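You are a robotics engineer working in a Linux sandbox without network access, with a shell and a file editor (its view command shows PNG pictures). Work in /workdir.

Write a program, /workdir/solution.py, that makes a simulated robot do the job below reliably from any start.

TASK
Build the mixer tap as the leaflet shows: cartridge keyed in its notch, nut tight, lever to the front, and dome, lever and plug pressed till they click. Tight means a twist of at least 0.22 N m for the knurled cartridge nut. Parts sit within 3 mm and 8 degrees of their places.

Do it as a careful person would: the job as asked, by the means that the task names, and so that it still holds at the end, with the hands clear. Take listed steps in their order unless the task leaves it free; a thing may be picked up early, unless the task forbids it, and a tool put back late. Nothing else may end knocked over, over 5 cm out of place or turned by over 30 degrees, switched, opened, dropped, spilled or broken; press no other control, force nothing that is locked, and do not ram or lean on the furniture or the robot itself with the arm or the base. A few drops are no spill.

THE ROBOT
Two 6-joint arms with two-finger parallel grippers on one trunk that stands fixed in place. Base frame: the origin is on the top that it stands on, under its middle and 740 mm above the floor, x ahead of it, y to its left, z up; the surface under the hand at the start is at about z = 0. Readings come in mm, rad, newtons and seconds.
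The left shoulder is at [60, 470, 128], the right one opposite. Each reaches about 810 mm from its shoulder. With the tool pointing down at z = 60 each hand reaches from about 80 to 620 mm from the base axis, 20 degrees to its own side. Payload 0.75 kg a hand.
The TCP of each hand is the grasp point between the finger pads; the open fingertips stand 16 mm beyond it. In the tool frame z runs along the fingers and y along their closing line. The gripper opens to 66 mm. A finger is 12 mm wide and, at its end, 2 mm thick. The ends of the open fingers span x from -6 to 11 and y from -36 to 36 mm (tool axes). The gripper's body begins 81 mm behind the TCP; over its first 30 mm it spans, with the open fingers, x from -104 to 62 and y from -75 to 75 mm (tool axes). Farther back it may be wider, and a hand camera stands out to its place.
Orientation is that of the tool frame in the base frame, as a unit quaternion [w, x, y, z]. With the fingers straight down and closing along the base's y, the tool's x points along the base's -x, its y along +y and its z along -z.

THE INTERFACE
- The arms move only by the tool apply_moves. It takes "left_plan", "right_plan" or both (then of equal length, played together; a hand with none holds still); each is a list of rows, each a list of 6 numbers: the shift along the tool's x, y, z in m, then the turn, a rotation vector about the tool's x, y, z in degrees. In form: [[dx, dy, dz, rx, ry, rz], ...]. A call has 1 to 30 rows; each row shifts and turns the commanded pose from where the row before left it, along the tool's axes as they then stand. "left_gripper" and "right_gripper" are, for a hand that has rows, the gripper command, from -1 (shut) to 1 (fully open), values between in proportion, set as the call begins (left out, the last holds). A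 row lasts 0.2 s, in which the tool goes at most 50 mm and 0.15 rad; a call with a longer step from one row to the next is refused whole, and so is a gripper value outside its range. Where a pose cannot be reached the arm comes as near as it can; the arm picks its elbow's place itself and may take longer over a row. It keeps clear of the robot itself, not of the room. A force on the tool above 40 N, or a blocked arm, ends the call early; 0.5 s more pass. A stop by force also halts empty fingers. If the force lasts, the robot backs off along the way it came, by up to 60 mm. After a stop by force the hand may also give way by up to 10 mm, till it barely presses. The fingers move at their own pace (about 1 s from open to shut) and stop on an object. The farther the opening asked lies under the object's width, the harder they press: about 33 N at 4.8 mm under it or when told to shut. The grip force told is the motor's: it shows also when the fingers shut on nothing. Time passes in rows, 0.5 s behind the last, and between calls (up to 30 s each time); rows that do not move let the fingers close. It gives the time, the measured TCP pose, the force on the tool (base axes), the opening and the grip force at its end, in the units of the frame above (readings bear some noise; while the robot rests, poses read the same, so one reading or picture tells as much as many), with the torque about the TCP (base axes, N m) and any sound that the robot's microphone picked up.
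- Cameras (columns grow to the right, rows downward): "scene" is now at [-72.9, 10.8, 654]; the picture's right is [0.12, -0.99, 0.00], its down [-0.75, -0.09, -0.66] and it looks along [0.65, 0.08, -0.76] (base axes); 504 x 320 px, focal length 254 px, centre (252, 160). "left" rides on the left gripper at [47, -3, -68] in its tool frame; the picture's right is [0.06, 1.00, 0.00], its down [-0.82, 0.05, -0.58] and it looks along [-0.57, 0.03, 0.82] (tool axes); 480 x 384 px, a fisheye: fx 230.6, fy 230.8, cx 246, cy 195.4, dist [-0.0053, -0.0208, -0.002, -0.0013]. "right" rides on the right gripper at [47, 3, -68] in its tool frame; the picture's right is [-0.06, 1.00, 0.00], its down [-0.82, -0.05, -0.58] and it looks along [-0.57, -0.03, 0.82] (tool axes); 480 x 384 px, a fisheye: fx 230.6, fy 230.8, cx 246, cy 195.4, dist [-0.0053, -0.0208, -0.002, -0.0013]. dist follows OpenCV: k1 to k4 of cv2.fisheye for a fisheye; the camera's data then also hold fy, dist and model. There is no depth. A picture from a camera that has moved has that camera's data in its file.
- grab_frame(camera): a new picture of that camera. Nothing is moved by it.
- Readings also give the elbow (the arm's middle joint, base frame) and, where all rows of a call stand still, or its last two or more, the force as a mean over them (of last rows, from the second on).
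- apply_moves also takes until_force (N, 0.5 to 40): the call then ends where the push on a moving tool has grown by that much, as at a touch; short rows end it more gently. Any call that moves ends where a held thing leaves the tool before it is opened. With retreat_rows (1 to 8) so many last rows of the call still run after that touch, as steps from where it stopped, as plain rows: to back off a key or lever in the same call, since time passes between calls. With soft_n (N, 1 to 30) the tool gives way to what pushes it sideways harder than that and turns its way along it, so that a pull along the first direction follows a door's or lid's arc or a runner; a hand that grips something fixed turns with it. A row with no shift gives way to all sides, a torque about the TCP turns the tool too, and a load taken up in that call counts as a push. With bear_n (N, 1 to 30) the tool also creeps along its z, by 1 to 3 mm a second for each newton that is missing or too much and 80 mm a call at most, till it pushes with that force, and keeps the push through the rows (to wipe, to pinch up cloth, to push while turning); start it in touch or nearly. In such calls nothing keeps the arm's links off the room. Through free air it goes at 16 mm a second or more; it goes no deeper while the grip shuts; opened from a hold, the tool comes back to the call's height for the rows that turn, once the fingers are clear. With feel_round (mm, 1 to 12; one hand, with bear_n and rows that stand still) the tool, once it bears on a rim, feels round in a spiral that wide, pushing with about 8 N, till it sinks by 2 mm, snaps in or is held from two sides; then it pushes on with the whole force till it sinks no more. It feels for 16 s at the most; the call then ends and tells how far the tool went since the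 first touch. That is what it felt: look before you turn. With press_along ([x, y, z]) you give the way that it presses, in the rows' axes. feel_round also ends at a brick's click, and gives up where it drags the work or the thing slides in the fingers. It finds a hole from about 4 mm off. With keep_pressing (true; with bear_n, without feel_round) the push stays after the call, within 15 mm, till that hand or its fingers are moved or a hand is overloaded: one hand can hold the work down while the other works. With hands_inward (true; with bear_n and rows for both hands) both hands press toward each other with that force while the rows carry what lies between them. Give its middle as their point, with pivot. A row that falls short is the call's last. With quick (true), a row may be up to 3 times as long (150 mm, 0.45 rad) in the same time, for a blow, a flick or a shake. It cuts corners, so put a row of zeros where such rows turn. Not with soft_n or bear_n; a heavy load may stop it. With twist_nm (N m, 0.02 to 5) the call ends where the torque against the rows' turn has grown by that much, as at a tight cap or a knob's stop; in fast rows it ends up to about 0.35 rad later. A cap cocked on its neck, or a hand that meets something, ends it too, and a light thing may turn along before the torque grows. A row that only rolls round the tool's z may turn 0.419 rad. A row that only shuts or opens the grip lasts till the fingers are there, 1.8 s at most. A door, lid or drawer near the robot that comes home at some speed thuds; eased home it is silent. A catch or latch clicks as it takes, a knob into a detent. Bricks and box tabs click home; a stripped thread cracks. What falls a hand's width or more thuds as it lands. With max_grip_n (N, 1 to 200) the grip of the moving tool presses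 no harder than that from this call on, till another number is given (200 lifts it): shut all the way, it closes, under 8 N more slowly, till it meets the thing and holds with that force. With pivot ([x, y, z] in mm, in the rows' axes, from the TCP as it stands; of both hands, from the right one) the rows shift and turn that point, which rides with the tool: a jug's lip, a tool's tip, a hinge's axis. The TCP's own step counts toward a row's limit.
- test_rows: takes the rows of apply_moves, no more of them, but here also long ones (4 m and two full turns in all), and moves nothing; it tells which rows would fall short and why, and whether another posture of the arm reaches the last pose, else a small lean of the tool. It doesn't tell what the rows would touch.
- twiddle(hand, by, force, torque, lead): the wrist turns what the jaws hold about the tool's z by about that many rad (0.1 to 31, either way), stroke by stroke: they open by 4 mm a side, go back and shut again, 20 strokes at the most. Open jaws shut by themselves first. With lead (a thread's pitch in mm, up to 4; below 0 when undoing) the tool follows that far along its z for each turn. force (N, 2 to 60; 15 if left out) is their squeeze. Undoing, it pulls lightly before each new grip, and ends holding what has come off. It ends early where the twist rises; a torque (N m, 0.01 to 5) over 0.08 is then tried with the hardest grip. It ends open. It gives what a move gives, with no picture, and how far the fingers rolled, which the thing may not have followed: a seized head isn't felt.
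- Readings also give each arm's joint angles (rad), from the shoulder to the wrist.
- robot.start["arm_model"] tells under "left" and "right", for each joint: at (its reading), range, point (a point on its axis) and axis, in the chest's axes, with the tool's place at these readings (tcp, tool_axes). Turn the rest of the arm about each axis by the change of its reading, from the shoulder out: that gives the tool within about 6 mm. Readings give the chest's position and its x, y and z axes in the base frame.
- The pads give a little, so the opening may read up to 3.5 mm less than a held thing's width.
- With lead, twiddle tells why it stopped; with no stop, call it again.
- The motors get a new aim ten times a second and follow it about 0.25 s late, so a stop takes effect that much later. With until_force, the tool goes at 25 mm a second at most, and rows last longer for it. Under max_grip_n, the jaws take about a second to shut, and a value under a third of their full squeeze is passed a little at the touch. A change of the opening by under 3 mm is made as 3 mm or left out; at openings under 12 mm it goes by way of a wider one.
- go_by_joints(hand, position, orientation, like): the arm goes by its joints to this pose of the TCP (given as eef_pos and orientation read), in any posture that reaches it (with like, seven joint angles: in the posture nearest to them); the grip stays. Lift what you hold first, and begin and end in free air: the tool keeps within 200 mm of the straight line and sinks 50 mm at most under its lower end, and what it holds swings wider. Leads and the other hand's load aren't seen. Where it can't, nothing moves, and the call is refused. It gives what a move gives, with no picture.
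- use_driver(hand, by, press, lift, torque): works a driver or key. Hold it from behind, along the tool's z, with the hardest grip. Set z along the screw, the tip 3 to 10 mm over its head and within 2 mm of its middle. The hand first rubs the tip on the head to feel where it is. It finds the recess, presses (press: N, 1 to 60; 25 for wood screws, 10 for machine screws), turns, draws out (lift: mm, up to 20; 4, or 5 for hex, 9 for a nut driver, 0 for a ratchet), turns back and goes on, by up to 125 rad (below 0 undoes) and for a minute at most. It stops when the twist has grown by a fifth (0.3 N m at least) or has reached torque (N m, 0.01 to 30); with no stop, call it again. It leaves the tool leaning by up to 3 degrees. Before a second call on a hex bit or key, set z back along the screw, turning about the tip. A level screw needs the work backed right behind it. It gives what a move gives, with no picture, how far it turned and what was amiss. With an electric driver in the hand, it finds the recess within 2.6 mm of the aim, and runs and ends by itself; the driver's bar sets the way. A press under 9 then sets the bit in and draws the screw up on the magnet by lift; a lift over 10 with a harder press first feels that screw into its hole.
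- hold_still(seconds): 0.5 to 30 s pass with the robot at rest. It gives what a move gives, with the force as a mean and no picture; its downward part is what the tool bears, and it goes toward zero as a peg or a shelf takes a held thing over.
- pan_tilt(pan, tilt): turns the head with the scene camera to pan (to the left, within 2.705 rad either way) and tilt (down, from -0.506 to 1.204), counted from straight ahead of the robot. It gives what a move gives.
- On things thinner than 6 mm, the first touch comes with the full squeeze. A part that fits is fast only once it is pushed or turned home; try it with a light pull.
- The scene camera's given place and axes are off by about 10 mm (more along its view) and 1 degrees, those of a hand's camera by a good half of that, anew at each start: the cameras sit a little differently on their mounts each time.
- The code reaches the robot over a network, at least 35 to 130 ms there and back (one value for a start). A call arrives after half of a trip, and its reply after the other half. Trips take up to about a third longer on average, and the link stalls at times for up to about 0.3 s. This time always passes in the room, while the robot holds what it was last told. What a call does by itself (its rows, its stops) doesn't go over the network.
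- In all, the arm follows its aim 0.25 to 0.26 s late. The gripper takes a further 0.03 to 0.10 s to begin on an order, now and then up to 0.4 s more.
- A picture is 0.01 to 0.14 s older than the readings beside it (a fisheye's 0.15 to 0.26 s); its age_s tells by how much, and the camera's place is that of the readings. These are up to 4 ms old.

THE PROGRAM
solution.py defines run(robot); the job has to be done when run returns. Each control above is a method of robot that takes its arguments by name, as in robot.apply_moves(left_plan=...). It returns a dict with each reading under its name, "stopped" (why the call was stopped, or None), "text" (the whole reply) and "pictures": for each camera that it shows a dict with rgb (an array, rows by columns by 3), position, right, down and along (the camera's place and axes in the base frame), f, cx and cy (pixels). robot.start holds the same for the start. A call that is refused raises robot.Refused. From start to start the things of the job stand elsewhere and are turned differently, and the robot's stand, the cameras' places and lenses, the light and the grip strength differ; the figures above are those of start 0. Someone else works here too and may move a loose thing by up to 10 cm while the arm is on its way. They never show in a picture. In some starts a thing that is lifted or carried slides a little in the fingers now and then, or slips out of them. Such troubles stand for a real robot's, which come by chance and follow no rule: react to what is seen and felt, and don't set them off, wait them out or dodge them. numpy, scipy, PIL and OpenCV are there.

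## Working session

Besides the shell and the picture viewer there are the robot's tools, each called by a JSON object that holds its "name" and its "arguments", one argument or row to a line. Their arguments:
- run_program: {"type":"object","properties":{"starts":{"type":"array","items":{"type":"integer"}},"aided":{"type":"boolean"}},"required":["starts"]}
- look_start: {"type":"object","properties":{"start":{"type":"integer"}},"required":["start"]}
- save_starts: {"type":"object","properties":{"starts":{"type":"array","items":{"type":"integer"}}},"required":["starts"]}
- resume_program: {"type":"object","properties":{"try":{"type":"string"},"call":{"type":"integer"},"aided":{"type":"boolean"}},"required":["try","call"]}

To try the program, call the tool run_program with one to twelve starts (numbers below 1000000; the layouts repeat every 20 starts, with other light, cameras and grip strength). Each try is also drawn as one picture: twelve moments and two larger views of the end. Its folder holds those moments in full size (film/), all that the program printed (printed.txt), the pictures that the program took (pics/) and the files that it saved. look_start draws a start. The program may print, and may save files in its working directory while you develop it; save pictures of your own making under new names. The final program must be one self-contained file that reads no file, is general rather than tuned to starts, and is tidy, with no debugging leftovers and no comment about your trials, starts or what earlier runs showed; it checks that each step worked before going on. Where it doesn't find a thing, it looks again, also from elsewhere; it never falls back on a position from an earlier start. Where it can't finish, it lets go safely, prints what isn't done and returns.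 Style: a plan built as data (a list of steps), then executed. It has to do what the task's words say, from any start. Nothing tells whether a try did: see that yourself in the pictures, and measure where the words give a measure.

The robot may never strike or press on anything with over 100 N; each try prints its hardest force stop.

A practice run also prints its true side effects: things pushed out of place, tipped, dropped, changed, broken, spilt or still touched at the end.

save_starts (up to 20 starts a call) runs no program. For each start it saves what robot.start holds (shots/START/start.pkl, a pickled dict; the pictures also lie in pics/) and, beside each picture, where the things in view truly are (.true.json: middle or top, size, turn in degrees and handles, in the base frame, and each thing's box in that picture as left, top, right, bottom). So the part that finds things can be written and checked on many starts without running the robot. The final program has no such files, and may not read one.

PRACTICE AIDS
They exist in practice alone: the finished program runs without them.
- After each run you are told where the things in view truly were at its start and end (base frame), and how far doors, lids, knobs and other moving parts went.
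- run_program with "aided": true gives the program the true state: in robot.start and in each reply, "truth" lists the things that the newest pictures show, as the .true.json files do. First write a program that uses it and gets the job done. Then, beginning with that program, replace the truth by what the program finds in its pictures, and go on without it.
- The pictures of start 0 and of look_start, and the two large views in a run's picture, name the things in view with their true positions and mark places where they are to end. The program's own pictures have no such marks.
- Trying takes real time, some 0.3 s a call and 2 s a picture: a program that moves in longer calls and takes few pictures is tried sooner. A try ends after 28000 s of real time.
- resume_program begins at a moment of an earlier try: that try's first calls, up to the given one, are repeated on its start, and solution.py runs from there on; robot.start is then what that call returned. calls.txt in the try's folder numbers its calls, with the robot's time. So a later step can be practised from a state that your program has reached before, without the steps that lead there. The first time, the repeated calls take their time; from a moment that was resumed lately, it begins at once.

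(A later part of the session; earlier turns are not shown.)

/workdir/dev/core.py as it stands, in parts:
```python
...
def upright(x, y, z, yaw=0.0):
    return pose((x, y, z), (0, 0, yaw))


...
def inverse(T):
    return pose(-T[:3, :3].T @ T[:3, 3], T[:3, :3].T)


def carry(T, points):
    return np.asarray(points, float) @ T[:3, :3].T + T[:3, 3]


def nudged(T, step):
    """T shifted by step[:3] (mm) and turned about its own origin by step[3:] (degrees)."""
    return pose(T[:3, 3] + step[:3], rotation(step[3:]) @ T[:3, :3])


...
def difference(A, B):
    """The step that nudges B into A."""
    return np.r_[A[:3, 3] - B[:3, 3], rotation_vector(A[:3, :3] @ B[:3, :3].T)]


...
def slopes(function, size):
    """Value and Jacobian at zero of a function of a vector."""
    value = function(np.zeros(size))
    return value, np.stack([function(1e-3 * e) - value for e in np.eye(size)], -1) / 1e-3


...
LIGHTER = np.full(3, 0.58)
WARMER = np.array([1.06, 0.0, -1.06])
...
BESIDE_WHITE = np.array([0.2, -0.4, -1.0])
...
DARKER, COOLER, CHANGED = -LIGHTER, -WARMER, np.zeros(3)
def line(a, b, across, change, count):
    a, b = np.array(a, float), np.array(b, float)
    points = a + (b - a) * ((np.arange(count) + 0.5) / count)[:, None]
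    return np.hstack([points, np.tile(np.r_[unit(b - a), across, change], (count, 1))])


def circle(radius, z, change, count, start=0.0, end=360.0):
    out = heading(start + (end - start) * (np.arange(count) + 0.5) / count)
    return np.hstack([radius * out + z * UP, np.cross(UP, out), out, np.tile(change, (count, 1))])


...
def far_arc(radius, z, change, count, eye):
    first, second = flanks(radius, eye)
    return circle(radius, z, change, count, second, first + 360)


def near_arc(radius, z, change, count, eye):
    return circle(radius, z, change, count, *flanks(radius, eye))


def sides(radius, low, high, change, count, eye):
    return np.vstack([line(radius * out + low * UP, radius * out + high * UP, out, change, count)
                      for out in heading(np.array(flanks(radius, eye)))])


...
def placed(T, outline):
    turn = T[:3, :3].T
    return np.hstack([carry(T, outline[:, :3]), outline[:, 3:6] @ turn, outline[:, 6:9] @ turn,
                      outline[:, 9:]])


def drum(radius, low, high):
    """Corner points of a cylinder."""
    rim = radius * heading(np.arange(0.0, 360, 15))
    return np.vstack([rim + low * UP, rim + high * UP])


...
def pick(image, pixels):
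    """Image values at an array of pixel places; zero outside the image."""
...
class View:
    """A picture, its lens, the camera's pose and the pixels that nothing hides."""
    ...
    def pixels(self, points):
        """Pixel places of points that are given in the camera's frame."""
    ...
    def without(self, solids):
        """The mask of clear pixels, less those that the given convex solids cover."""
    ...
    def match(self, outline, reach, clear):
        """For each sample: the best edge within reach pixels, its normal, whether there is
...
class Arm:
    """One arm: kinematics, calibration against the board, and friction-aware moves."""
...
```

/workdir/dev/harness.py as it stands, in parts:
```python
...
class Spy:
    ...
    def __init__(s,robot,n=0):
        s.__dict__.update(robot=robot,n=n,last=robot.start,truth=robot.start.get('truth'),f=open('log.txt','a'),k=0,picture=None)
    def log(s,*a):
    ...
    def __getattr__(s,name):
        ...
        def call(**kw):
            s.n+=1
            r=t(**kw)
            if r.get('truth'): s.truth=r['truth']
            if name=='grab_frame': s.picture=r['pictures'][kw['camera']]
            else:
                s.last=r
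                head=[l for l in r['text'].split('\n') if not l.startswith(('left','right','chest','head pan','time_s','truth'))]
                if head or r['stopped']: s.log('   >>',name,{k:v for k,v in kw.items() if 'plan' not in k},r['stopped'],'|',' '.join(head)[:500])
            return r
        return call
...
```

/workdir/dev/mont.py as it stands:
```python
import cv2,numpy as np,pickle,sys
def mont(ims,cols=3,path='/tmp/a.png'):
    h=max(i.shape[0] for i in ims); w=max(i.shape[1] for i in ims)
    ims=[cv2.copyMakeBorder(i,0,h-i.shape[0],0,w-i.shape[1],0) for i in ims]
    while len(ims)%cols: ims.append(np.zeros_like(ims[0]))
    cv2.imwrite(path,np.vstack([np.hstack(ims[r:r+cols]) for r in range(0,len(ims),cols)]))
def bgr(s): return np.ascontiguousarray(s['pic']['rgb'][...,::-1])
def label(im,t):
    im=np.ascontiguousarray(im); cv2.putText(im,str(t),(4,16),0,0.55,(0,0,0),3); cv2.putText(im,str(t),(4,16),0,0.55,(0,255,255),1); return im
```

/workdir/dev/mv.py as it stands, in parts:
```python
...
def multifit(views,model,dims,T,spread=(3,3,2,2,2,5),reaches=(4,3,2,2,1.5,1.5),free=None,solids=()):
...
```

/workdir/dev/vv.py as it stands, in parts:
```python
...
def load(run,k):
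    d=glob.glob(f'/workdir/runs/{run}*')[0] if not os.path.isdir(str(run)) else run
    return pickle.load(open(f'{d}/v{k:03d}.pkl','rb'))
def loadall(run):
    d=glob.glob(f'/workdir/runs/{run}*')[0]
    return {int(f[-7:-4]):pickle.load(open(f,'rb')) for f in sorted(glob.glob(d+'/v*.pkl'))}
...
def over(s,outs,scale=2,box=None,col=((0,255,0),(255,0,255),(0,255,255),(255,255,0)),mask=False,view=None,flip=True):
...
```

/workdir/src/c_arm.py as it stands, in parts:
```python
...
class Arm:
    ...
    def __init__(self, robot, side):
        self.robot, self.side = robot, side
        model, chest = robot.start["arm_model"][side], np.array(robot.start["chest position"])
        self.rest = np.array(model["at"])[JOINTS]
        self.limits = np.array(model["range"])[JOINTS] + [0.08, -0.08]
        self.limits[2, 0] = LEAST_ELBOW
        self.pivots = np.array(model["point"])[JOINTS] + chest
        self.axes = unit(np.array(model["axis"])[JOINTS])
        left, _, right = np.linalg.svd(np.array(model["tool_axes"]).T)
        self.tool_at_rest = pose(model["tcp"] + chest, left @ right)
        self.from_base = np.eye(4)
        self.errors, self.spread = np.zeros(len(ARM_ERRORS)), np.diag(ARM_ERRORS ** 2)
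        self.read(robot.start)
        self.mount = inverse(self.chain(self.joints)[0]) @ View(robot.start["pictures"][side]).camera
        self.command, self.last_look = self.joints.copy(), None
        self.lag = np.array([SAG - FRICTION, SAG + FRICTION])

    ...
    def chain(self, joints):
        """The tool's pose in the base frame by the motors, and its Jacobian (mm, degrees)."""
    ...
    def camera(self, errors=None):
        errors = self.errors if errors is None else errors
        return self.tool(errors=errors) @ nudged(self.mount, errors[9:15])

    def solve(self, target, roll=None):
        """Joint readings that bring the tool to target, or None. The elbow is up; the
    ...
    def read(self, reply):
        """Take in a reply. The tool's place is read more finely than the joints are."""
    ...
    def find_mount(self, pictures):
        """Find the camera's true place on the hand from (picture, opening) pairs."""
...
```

View /tmp/a.png

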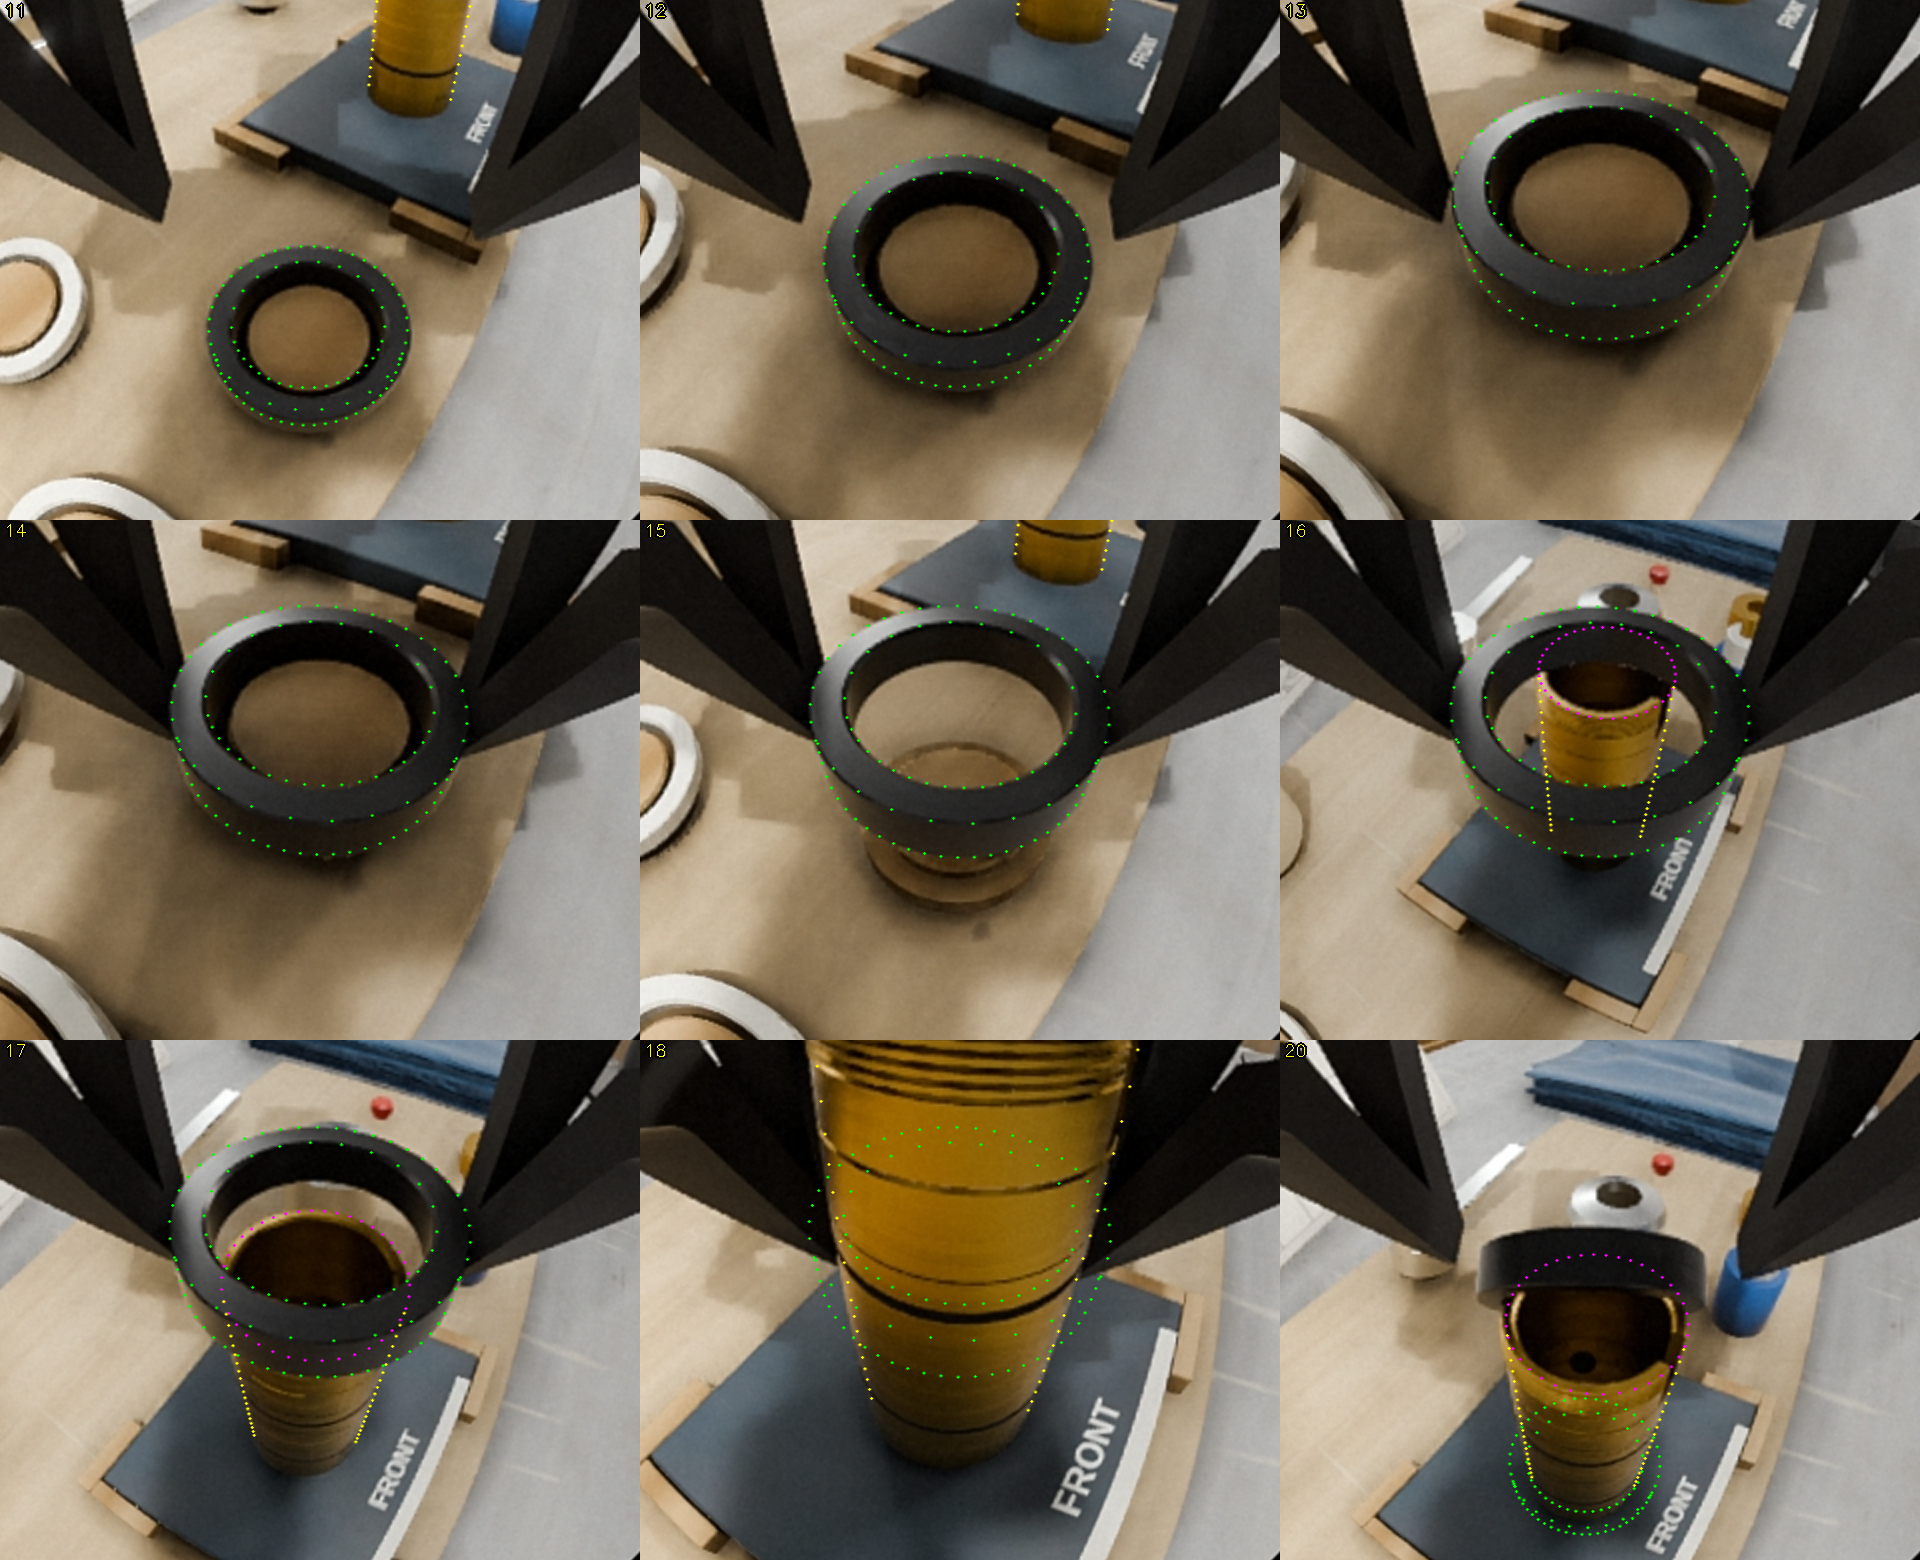

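```bash
cd /workdir; python3 - <<'E'
p='dev/harness.py';s=open(p).read()
s=s.replace("""                s.last=r
""","""                s.last=r
                print(f'#{s.n}',name,{k:(np.round(v,4).tolist() if 'plan' in k else v) for k,v in kw.items()},'\\n',r['text'].split('truth')[0],file=s.g,flush=True)
""").replace("k=0,picture=None","k=0,picture=None,g=open('replies.txt','a')")
open(p,'w').write(s)
E
cd dev; python3 - <<'E'
from mv import *
S=loadall('010');S7=loadall('007')
def ring(eye,r1,z1,r2,z2,r3,r4): return np.vstack([far_arc(r1,z1,LIGHTER,30,eye),near_arc(r4,0,LIGHTER,24,eye),near_arc(r1,z1,CHANGED,20,eye),near_arc(r2,z2,CHANGED,24,eye),far_arc(r2,z2,LIGHTER,24,eye),far_arc(r3,0,DARKER,24,eye)[6:-6],sides(r4,1,9,LIGHTER,3,eye)])
d0=dict(r1=28.8,z1=10.5,r2=21.8,z2=12,r3=21.8,r4=28.8)
V=[S[k] for k in(3,5,11,12,13)]+[S7[k] for k in(17,18,19,20)]
T,d,o=multifit([s['view'] for s in V],ring,d0,upright(-30,135,20),(.3,.3,.01,.01,.01,.01))
I=[over(s,[x],3,box=(T[:3,3]+UP*7,85)) for s,x in zip(V,o)][2:5]
for k in (14,15,16,17):
    s=S[k];T2,d2,o=multifit([s['view']],ring,d,s['parts'][0][1],(3,3,3,3,3,.01),free=[],reaches=(6,4,3,2,2,1.5));print(k,carry(inverse(s['tool']),T2[:3,3]))
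    if k==15:
        T2,d2,o=multifit([s['view']],ring,d,T2,(.01,.01,.01,.01,.01,.01));I.append(over(s,o,3,box=(T2[:3,3]+UP*7,85)))
def ring(eye,r1,z1,r2,r4): return np.vstack([far_arc(r1,z1,BESIDE_WHITE,30,eye),near_arc(r4,0,BESIDE_WHITE,24,eye),near_arc(r1,z1,CHANGED,20,eye),near_arc(r2,z1,-BESIDE_WHITE,24,eye),far_arc(r2,z1,-BESIDE_WHITE,24,eye)])
V=[S[k] for k in(3,21,22,23,24)]+[S7[k] for k in(17,18,19,20)]
T,d,o=multifit([s['view'] for s in V],ring,dict(r1=28.8,z1=6,r2=21.5,r4=28.8),upright(-30,230,20),(.3,.3,.01,.01,.01,.01))
I+=[over(s,[x],3,box=(T[:3,3]+UP*7,85)) for s,x in zip(V,o)][1:5]
mont(I,4)
class R: pass
r=R();r.start=pickle.load(open('../shots/0/start.pkl','rb'));a=Arm(r,'left');print(a.limits)
a.from_base=upright(-275,-10,0)
for k in (21,22,23): print(S[k]['tool'][:3,3],a.solve(S[k]['tool']))
E
```

```text
pose [-29.87 135.9   20.  ] [-0.  0. -0.] tilt 0.0 {'r1': 28.82, 'z1': 11.67, 'r2': 22.17, 'z2': 12.02, 'r3': 22.68, 'r4': 28.34} hits 727 of 1185
pose [-28.89 136.73  20.56] [ -0.55  -0.8  -89.91] tilt 0.9 {'r1': 28.82, 'z1': 11.67, 'r2': 22.17, 'z2': 12.02, 'r3': 22.68, 'r4': 28.34} hits 56 of 121
14 [ 3.34  0.42 14.81]
pose [-29.08 136.76  51.76] [  0.2   -0.04 -90.11] tilt 0.2 {'r1': 28.82, 'z1': 11.67, 'r2': 22.17, 'z2': 12.02, 'r3': 22.68, 'r4': 28.34} hits 81 of 122
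15 [ 4.02  0.12 13.84]
pose [-29.08 136.76  51.76] [  0.2   -0.04 -90.11] tilt 0.2 {'r1': 28.77, 'z1': 11.61, 'r2': 22.22, 'z2': 12.12, 'r3': 22.58, 'r4': 28.35} hits 83 of 122
pose [-17.36  40.29 144.8 ] [  0.28   0.82 -94.6 ] tilt 0.8 {'r1': 28.82, 'z1': 11.67, 'r2': 22.17, 'z2': 12.02, 'r3': 22.68, 'r4': 28.34} hits 65 of 121
16 [ 3.94  0.15 13.9 ]
pose [ -0.56   0.88 133.53] [ -0.21   1.43 -94.59] tilt 1.3 {'r1': 28.82, 'z1': 11.67, 'r2': 22.17, 'z2': 12.02, 'r3': 22.68, 'r4': 28.34} hits 88 of 121
17 [ 4.23  0.08 13.54]
pose [-30.27 230.61  20.  ] [-0. -0. -0.] tilt 0.0 {'r1': 28.78, 'z1': 6.09, 'r2': 21.21, 'r4': 28.05} hits 690 of 1053
[[-2.97  2.97]
 [-1.74  1.14]
 [ 0.62  3.03]
 [-2.97  2.97]
 [-1.75  2.12]
 [-2.97  2.97]]
[-31.1  228.54  74.89] [ 0.9  -0.25  2.42  0.01  0.65  0.02]
[-30.06 226.81  37.78] [ 0.9  -0.14  2.47  0.01  0.49  0.03]
[-20.03 216.32  37.94] [ 0.9  -0.12  2.46  0.    0.43  0.02]
```

View /tmp/a.png

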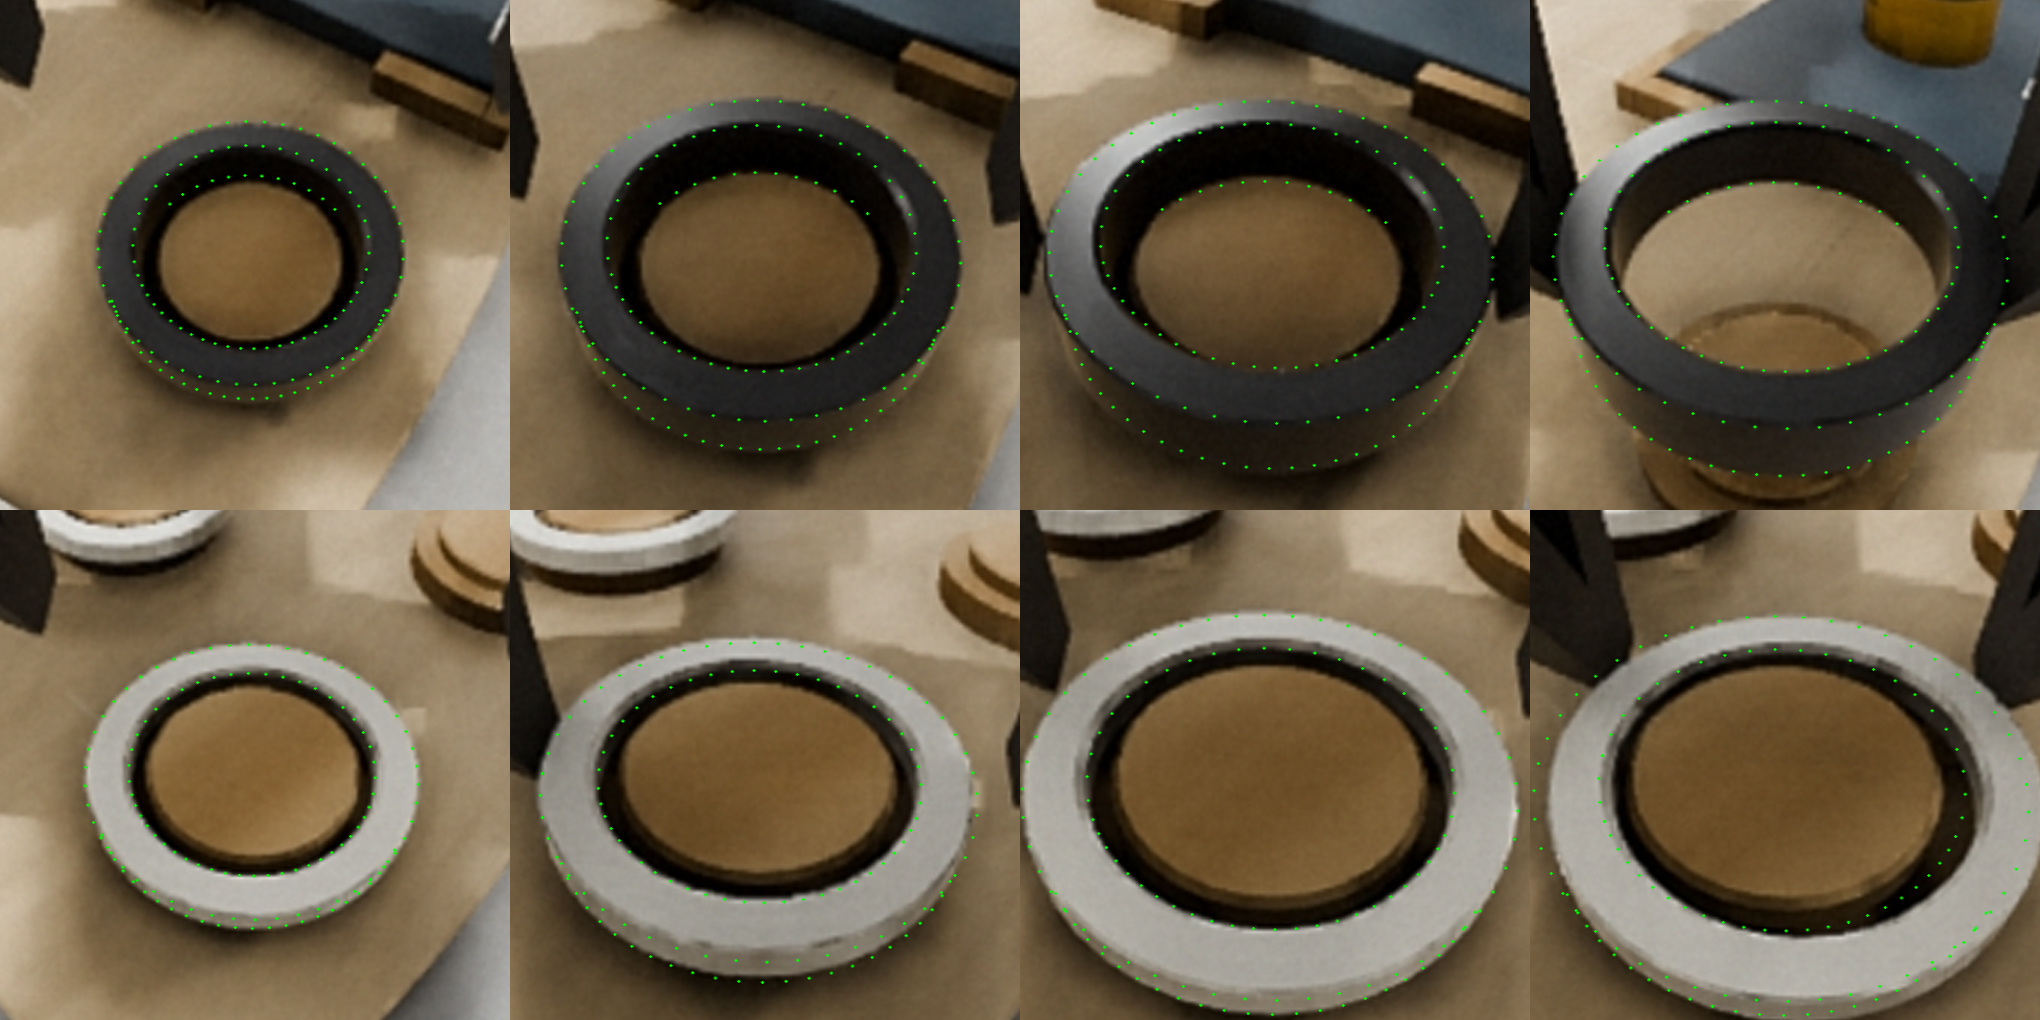

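```bash
cd /workdir/dev; cat > ba2.py <<'E'
from vv import *
import sys
class R: pass
r=R();r.start=pickle.load(open('../shots/0/start.pkl','rb'))
ARM={};NOM={}
for h in('left','right'):
    a=ARM[h]=Arm(r,h);NOM[h]=a.mount.copy();a.find_mount([(r.start['pictures'][h],66)]);a.limits[:,0]=-4;a.limits[:,1]=4
S7=loadall('007');S10=loadall('010')
V=list(S7.values())+[S10[k] for k in range(1,14)]
for s in V:
    a=ARM[s['side']];a.from_base=np.eye(4);s['q']=a.solve(View(s['pic']).camera@inverse(NOM[s['side']]))
V=[s for s in V if s['q'] is not None]
for a in ARM.values(): a.from_base=upright(-275,-10,0)
D=dict(x0=-75,x1=185,yh=290,yc=0,px=55,py=65,s0=-54.8,s1=-48.4,sy=50.3,ox=0,oy=0,br=21,bi=17.9,bz=123,kr=28.8,ki=22.2,wr=28.8,wi=21.5,d1=26.2,dz1=42.4,d2=13.3,dz2=46.5,nr=24,ni=12.2)
def model(eye,x0,x1,yh,yc,px,py,s0,s1,sy,ox,oy,br,bi,bz,kr,ki,wr,wi,d1,dz1,d2,dz2,nr,ni):
    E=[];P=[]
    for x,way in((x0,-1),(x1,1)):
        z=0 if way*(eye[0]-(185 if way>0 else -75))>0 else 12;E.append(line([x,-288,z],[x,288,z],[way,0,0],COOLER,70))
    for way in(1,-1):
        z=0 if way*eye[1]>290 else 12;E.append(line([-73,yc+way*yh,z],[183,yc+way*yh,z],[0,way,0],COOLER,30))
        z=12 if way*eye[1]>65 else 24;P.append(line([-22,way*py,z],[22,way*py,z],[0,way,0],WARMER,12))
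        P.append(line([-54,way*sy,24],[-49,way*sy,24],[0,way,0],DARKER,3))
    z=12 if eye[0]>55 else 24;P.append(line([px,-33,z],[px,33,z],[1,0,0],WARMER,16))
    P.append(line([s1,-48,24],[s1,48,24],[1,0,0],DARKER,24))
    if eye[0]<-55:P.append(line([s0,-48,24],[s0,48,24],[-1,0,0],DARKER,24))
    free=[placed(upright(ox,oy,0),sides(br,45,110,COOLER,14,eye))]
    E.append(placed(upright(ox,oy,0),np.vstack(P)))
    def at(p,f): free.append(placed(upright(*p),f(eye-p)))
    at((-30,135,20),lambda e:np.vstack([far_arc(kr,12,LIGHTER,24,e),far_arc(ki,12,LIGHTER,16,e),near_arc(kr,12,CHANGED,16,e)]))
    for p in((-30,230,20),(55,190,20)): at(p,lambda e:np.vstack([far_arc(wr,6,BESIDE_WHITE,24,e),near_arc(wi,6,-BESIDE_WHITE,16,e),near_arc(wr,0,BESIDE_WHITE,16,e)]))
    at((55,-135,12),lambda e:np.vstack([circle(d2,dz2,LIGHTER,24),far_arc(d1,dz1,WARMER,16,e),near_arc(d1,dz1,CHANGED,16,e)]))
    at((-30,-220,12),lambda e:np.vstack([circle(ni,19,LIGHTER,24),far_arc(nr,19,COOLER,16,e)]))
    E=np.vstack(E);return np.vstack([E]+free),len(E)
keys=list(D);nd=len(keys);NA=17
x=np.zeros(nd+2*NA);res=np.zeros((len(V),6))
# per arm: 6 joints, 3 base, 6 mount, focal, edge bias
sd=np.r_[[1.5]*nd,*[[2,2,2,3,3,3,5,5,2,2,2,2,.5,.5,.5,float(os.environ.get('F',1)),float(os.environ.get('EB',.5))]]*2]
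def cam(s,p,rs):
    a=ARM[s['side']];e=np.r_[p[:15],rs];return nudged(a.from_base@a.chain(s['q']+np.radians(e[:6]))[0],e[15:]+np.r_[e[6:9],0,0,0])@nudged(a.mount,e[9:15])
# start from the registered cameras
for i,h in enumerate(ARM):
    vs=[s for s in V if s['side']==h];sl=slice(nd+i*NA,nd+(i+1)*NA)
    for _ in range(4):
        r0,J=slopes(lambda d:np.concatenate([difference(cam(s,x[sl]+d,np.zeros(6)),s['view'].camera)*[1,1,1,3,3,3] for s in vs]),NA)
        x[sl]-=np.linalg.solve(J.T@J+np.diag(1/sd[sl]**2),J.T@r0+x[sl]/sd[sl]**2)
for s in V: s['f0']=s['view'].focal.copy()
RS=np.array([.25]*3+[.08]*3)
for it,reach in enumerate((4,3,2,2,1.5,1.5)):
    H=np.diag(1/sd**2);g=x/sd**2;back=[];tot=0;rms=[]
    for n,s in enumerate(V):
        v=s['view'];i=list(ARM).index(s['side']);idx=np.r_[np.arange(nd),nd+i*NA+np.arange(NA)];eye=v.camera[:3,3].copy()
        def out(y):
            v.focal=s['f0']*(1+y[nd+15]/100);o,m=model(eye,**{k:D[k]+y[j] for j,k in enumerate(keys)});return placed(inverse(cam(s,y[nd:nd+NA],y[-6:])),o),m
        y=np.r_[x[idx],res[n]];o,m=out(y)
        e,nm,found,_=v.match(o,reach,v.clear);found[:m]&=v.match(o[:m],reach,v.without([drum(22,24,125)]))[2];found&=o[:,2]>0
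        sg=np.tanh((pick(v.rgb,e+1.5*nm)-pick(v.rgb,e-1.5*nm)).mean(1)/60)
        r0,J=slopes(lambda d:((v.pixels(out(y+d)[0][:,:3])-e)*nm).sum(1)-(y+d)[nd+16]*sg,len(y))
        w=found/(1+(3*r0/reach)**2);A=J.T@(J*w[:,None]);b=J.T@(w*r0);A[-6:,-6:]+=np.diag(1/RS**2);b[-6:]+=res[n]/RS**2
        Ci=np.linalg.inv(A[-6:,-6:]);H[np.ix_(idx,idx)]+=A[:-6,:-6]-A[:-6,-6:]@Ci@A[-6:,:-6];g[idx]+=b[:-6]-A[:-6,-6:]@Ci@b[-6:];back.append((idx,Ci,A[-6:,:-6],b[-6:]));tot+=(found*np.exp(-r0**2)).sum();rms+=list(np.abs(r0[found]))
    st=-np.linalg.solve(H,g);x+=st
    for n,(idx,Ci,B_,b) in enumerate(back): res[n]-=Ci@(b+B_@st[idx])
    print(it,int(tot),np.median(rms).round(3),flush=True)
e=np.sqrt(np.diag(np.linalg.inv(H)))
print({k:f'{D[k]+x[j]:.2f}±{e[j]:.2f}' for j,k in enumerate(keys)})
for i,h in enumerate(ARM): print(h,x[nd+i*NA:nd+(i+1)*NA],'\n   ',e[nd+i*NA:nd+(i+1)*NA])
print('res sd',res.std(0))
for n,s in enumerate(V):
    i=list(ARM).index(s['side'])
    if n%4==0 or n>50: print(n,s['side'],s['tag'],difference(s['view'].camera,cam(s,x[nd+i*NA:nd+(i+1)*NA],res[n])),res[n])
E
time python3 ba2.py
```

```text
0 7520 0.513
1 9475 0.247
2 9572 0.224
3 9568 0.221
4 9568 0.216
5 9553 0.214
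{'x0': '-74.10±0.07', 'x1': '183.96±0.11', 'yh': '289.28±0.09', 'yc': '-0.28±0.08', 'px': '54.69±0.10', 'py': '64.18±0.09', 's0': '-54.17±0.23', 's1': '-48.45±0.10', 'sy': '50.19±0.15', 'ox': '0.08±0.07', 'oy': '-0.03±0.08', 'br': '20.67±0.05', 'bi': '17.90±1.50', 'bz': '123.00±1.50', 'kr': '28.57±0.05', 'ki': '22.28±0.09', 'wr': '28.32±0.05', 'wi': '21.89±0.06', 'd1': '25.98±0.04', 'dz1': '42.22±0.11', 'd2': '13.26±0.05', 'dz2': '46.31±0.11', 'nr': '24.92±0.11', 'ni': '12.56±0.07'}
left [-0.09 -0.16  0.14  0.58  0.75  1.01  4.    0.29  0.24  0.16  0.99  1.49  0.19 -0.02 -0.08 -0.22  0.23] 
    [0.04 0.07 0.06 0.03 0.05 0.49 0.28 0.32 0.5  0.22 0.44 0.32 0.04 0.04 0.48 0.07 0.04]
right [ 0.75 -0.04  0.05 -1.94  1.41 -1.82  6.99  1.71 -0.87  0.78 -0.63 -0.05 -0.14 -0.04 -0.02 -0.06  0.06] 
    [0.05 0.07 0.08 0.03 0.05 0.49 0.45 0.31 0.52 0.2  0.41 0.31 0.04 0.04 0.48 0.07 0.03]
res sd [0.17 0.15 0.15 0.05 0.05 0.04]
0 left start [-1.83 -0.15  1.75  0.07 -0.21  0.07] [ 0.09 -0.08  0.02 -0.04 -0.04 -0.04]
4 left body [-0.9   1.28  1.78  0.05 -0.07 -0.01] [0.01 0.15 0.01 0.03 0.   0.04]
8 left up [-1.18  0.68  1.27 -0.06 -0.05 -0.04] [-0.23 -0.07 -0.19 -0.03  0.06  0.  ]
12 left up [-1.05  0.48  1.05  0.06 -0.06 -0.08] [ 0.01 -0.13 -0.02 -0.03 -0.   -0.01]
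16 left up [-0.24  0.74  0.15  0.04 -0.03  0.01] [ 0.12  0.02 -0.13 -0.02  0.02  0.1 ]
20 right home [-2.29 -0.48  0.74  0.06 -0.31 -0.  ] [-0.15 -0.03  0.02 -0.02  0.05  0.  ]
24 right up [-0.49 -0.97  1.59 -0.04  0.    0.01] [-0.44 -0.35 -0.06 -0.11  0.14  0.01]
28 right up [-0.43 -0.21  1.06  0.12  0.03  0.01] [-0.05  0.05 -0.11  0.02  0.03  0.02]
32 right up [-0.75 -1.6   0.66  0.   -0.22 -0.02] [ 0.02 -0.1  -0.36 -0.14 -0.05  0.08]
36 right up [-0.76 -0.34  1.3   0.02 -0.07  0.14] [ 0.2   0.11  0.13  0.01 -0.07  0.01]
40 left start [-1.54 -0.08  1.74  0.05 -0.15  0.08] [ 0.1  -0.11  0.03 -0.05 -0.04 -0.04]
44 left survey [-2.15  0.27  2.2   0.14 -0.29  0.17] [ 0.12  0.18 -0.02  0.07 -0.02 -0.  ]
48 right survey [-0.42 -0.13  2.    0.01 -0.12  0.02] [ 0.33  0.33 -0.05  0.1  -0.1  -0.14]
51 left spot black ring [-0.47  1.83  1.93  0.14  0.01  0.05] [-0.24 -0.2   0.   -0.05  0.03  0.03]
52 left spot black ring [-0.54  2.45  1.96  0.16  0.04 -0.  ] [-0.03  0.04 -0.1  -0.01  0.03 -0.  ]
real	0m28.365s
user	0m54.611s
sys	0m0.239s
```

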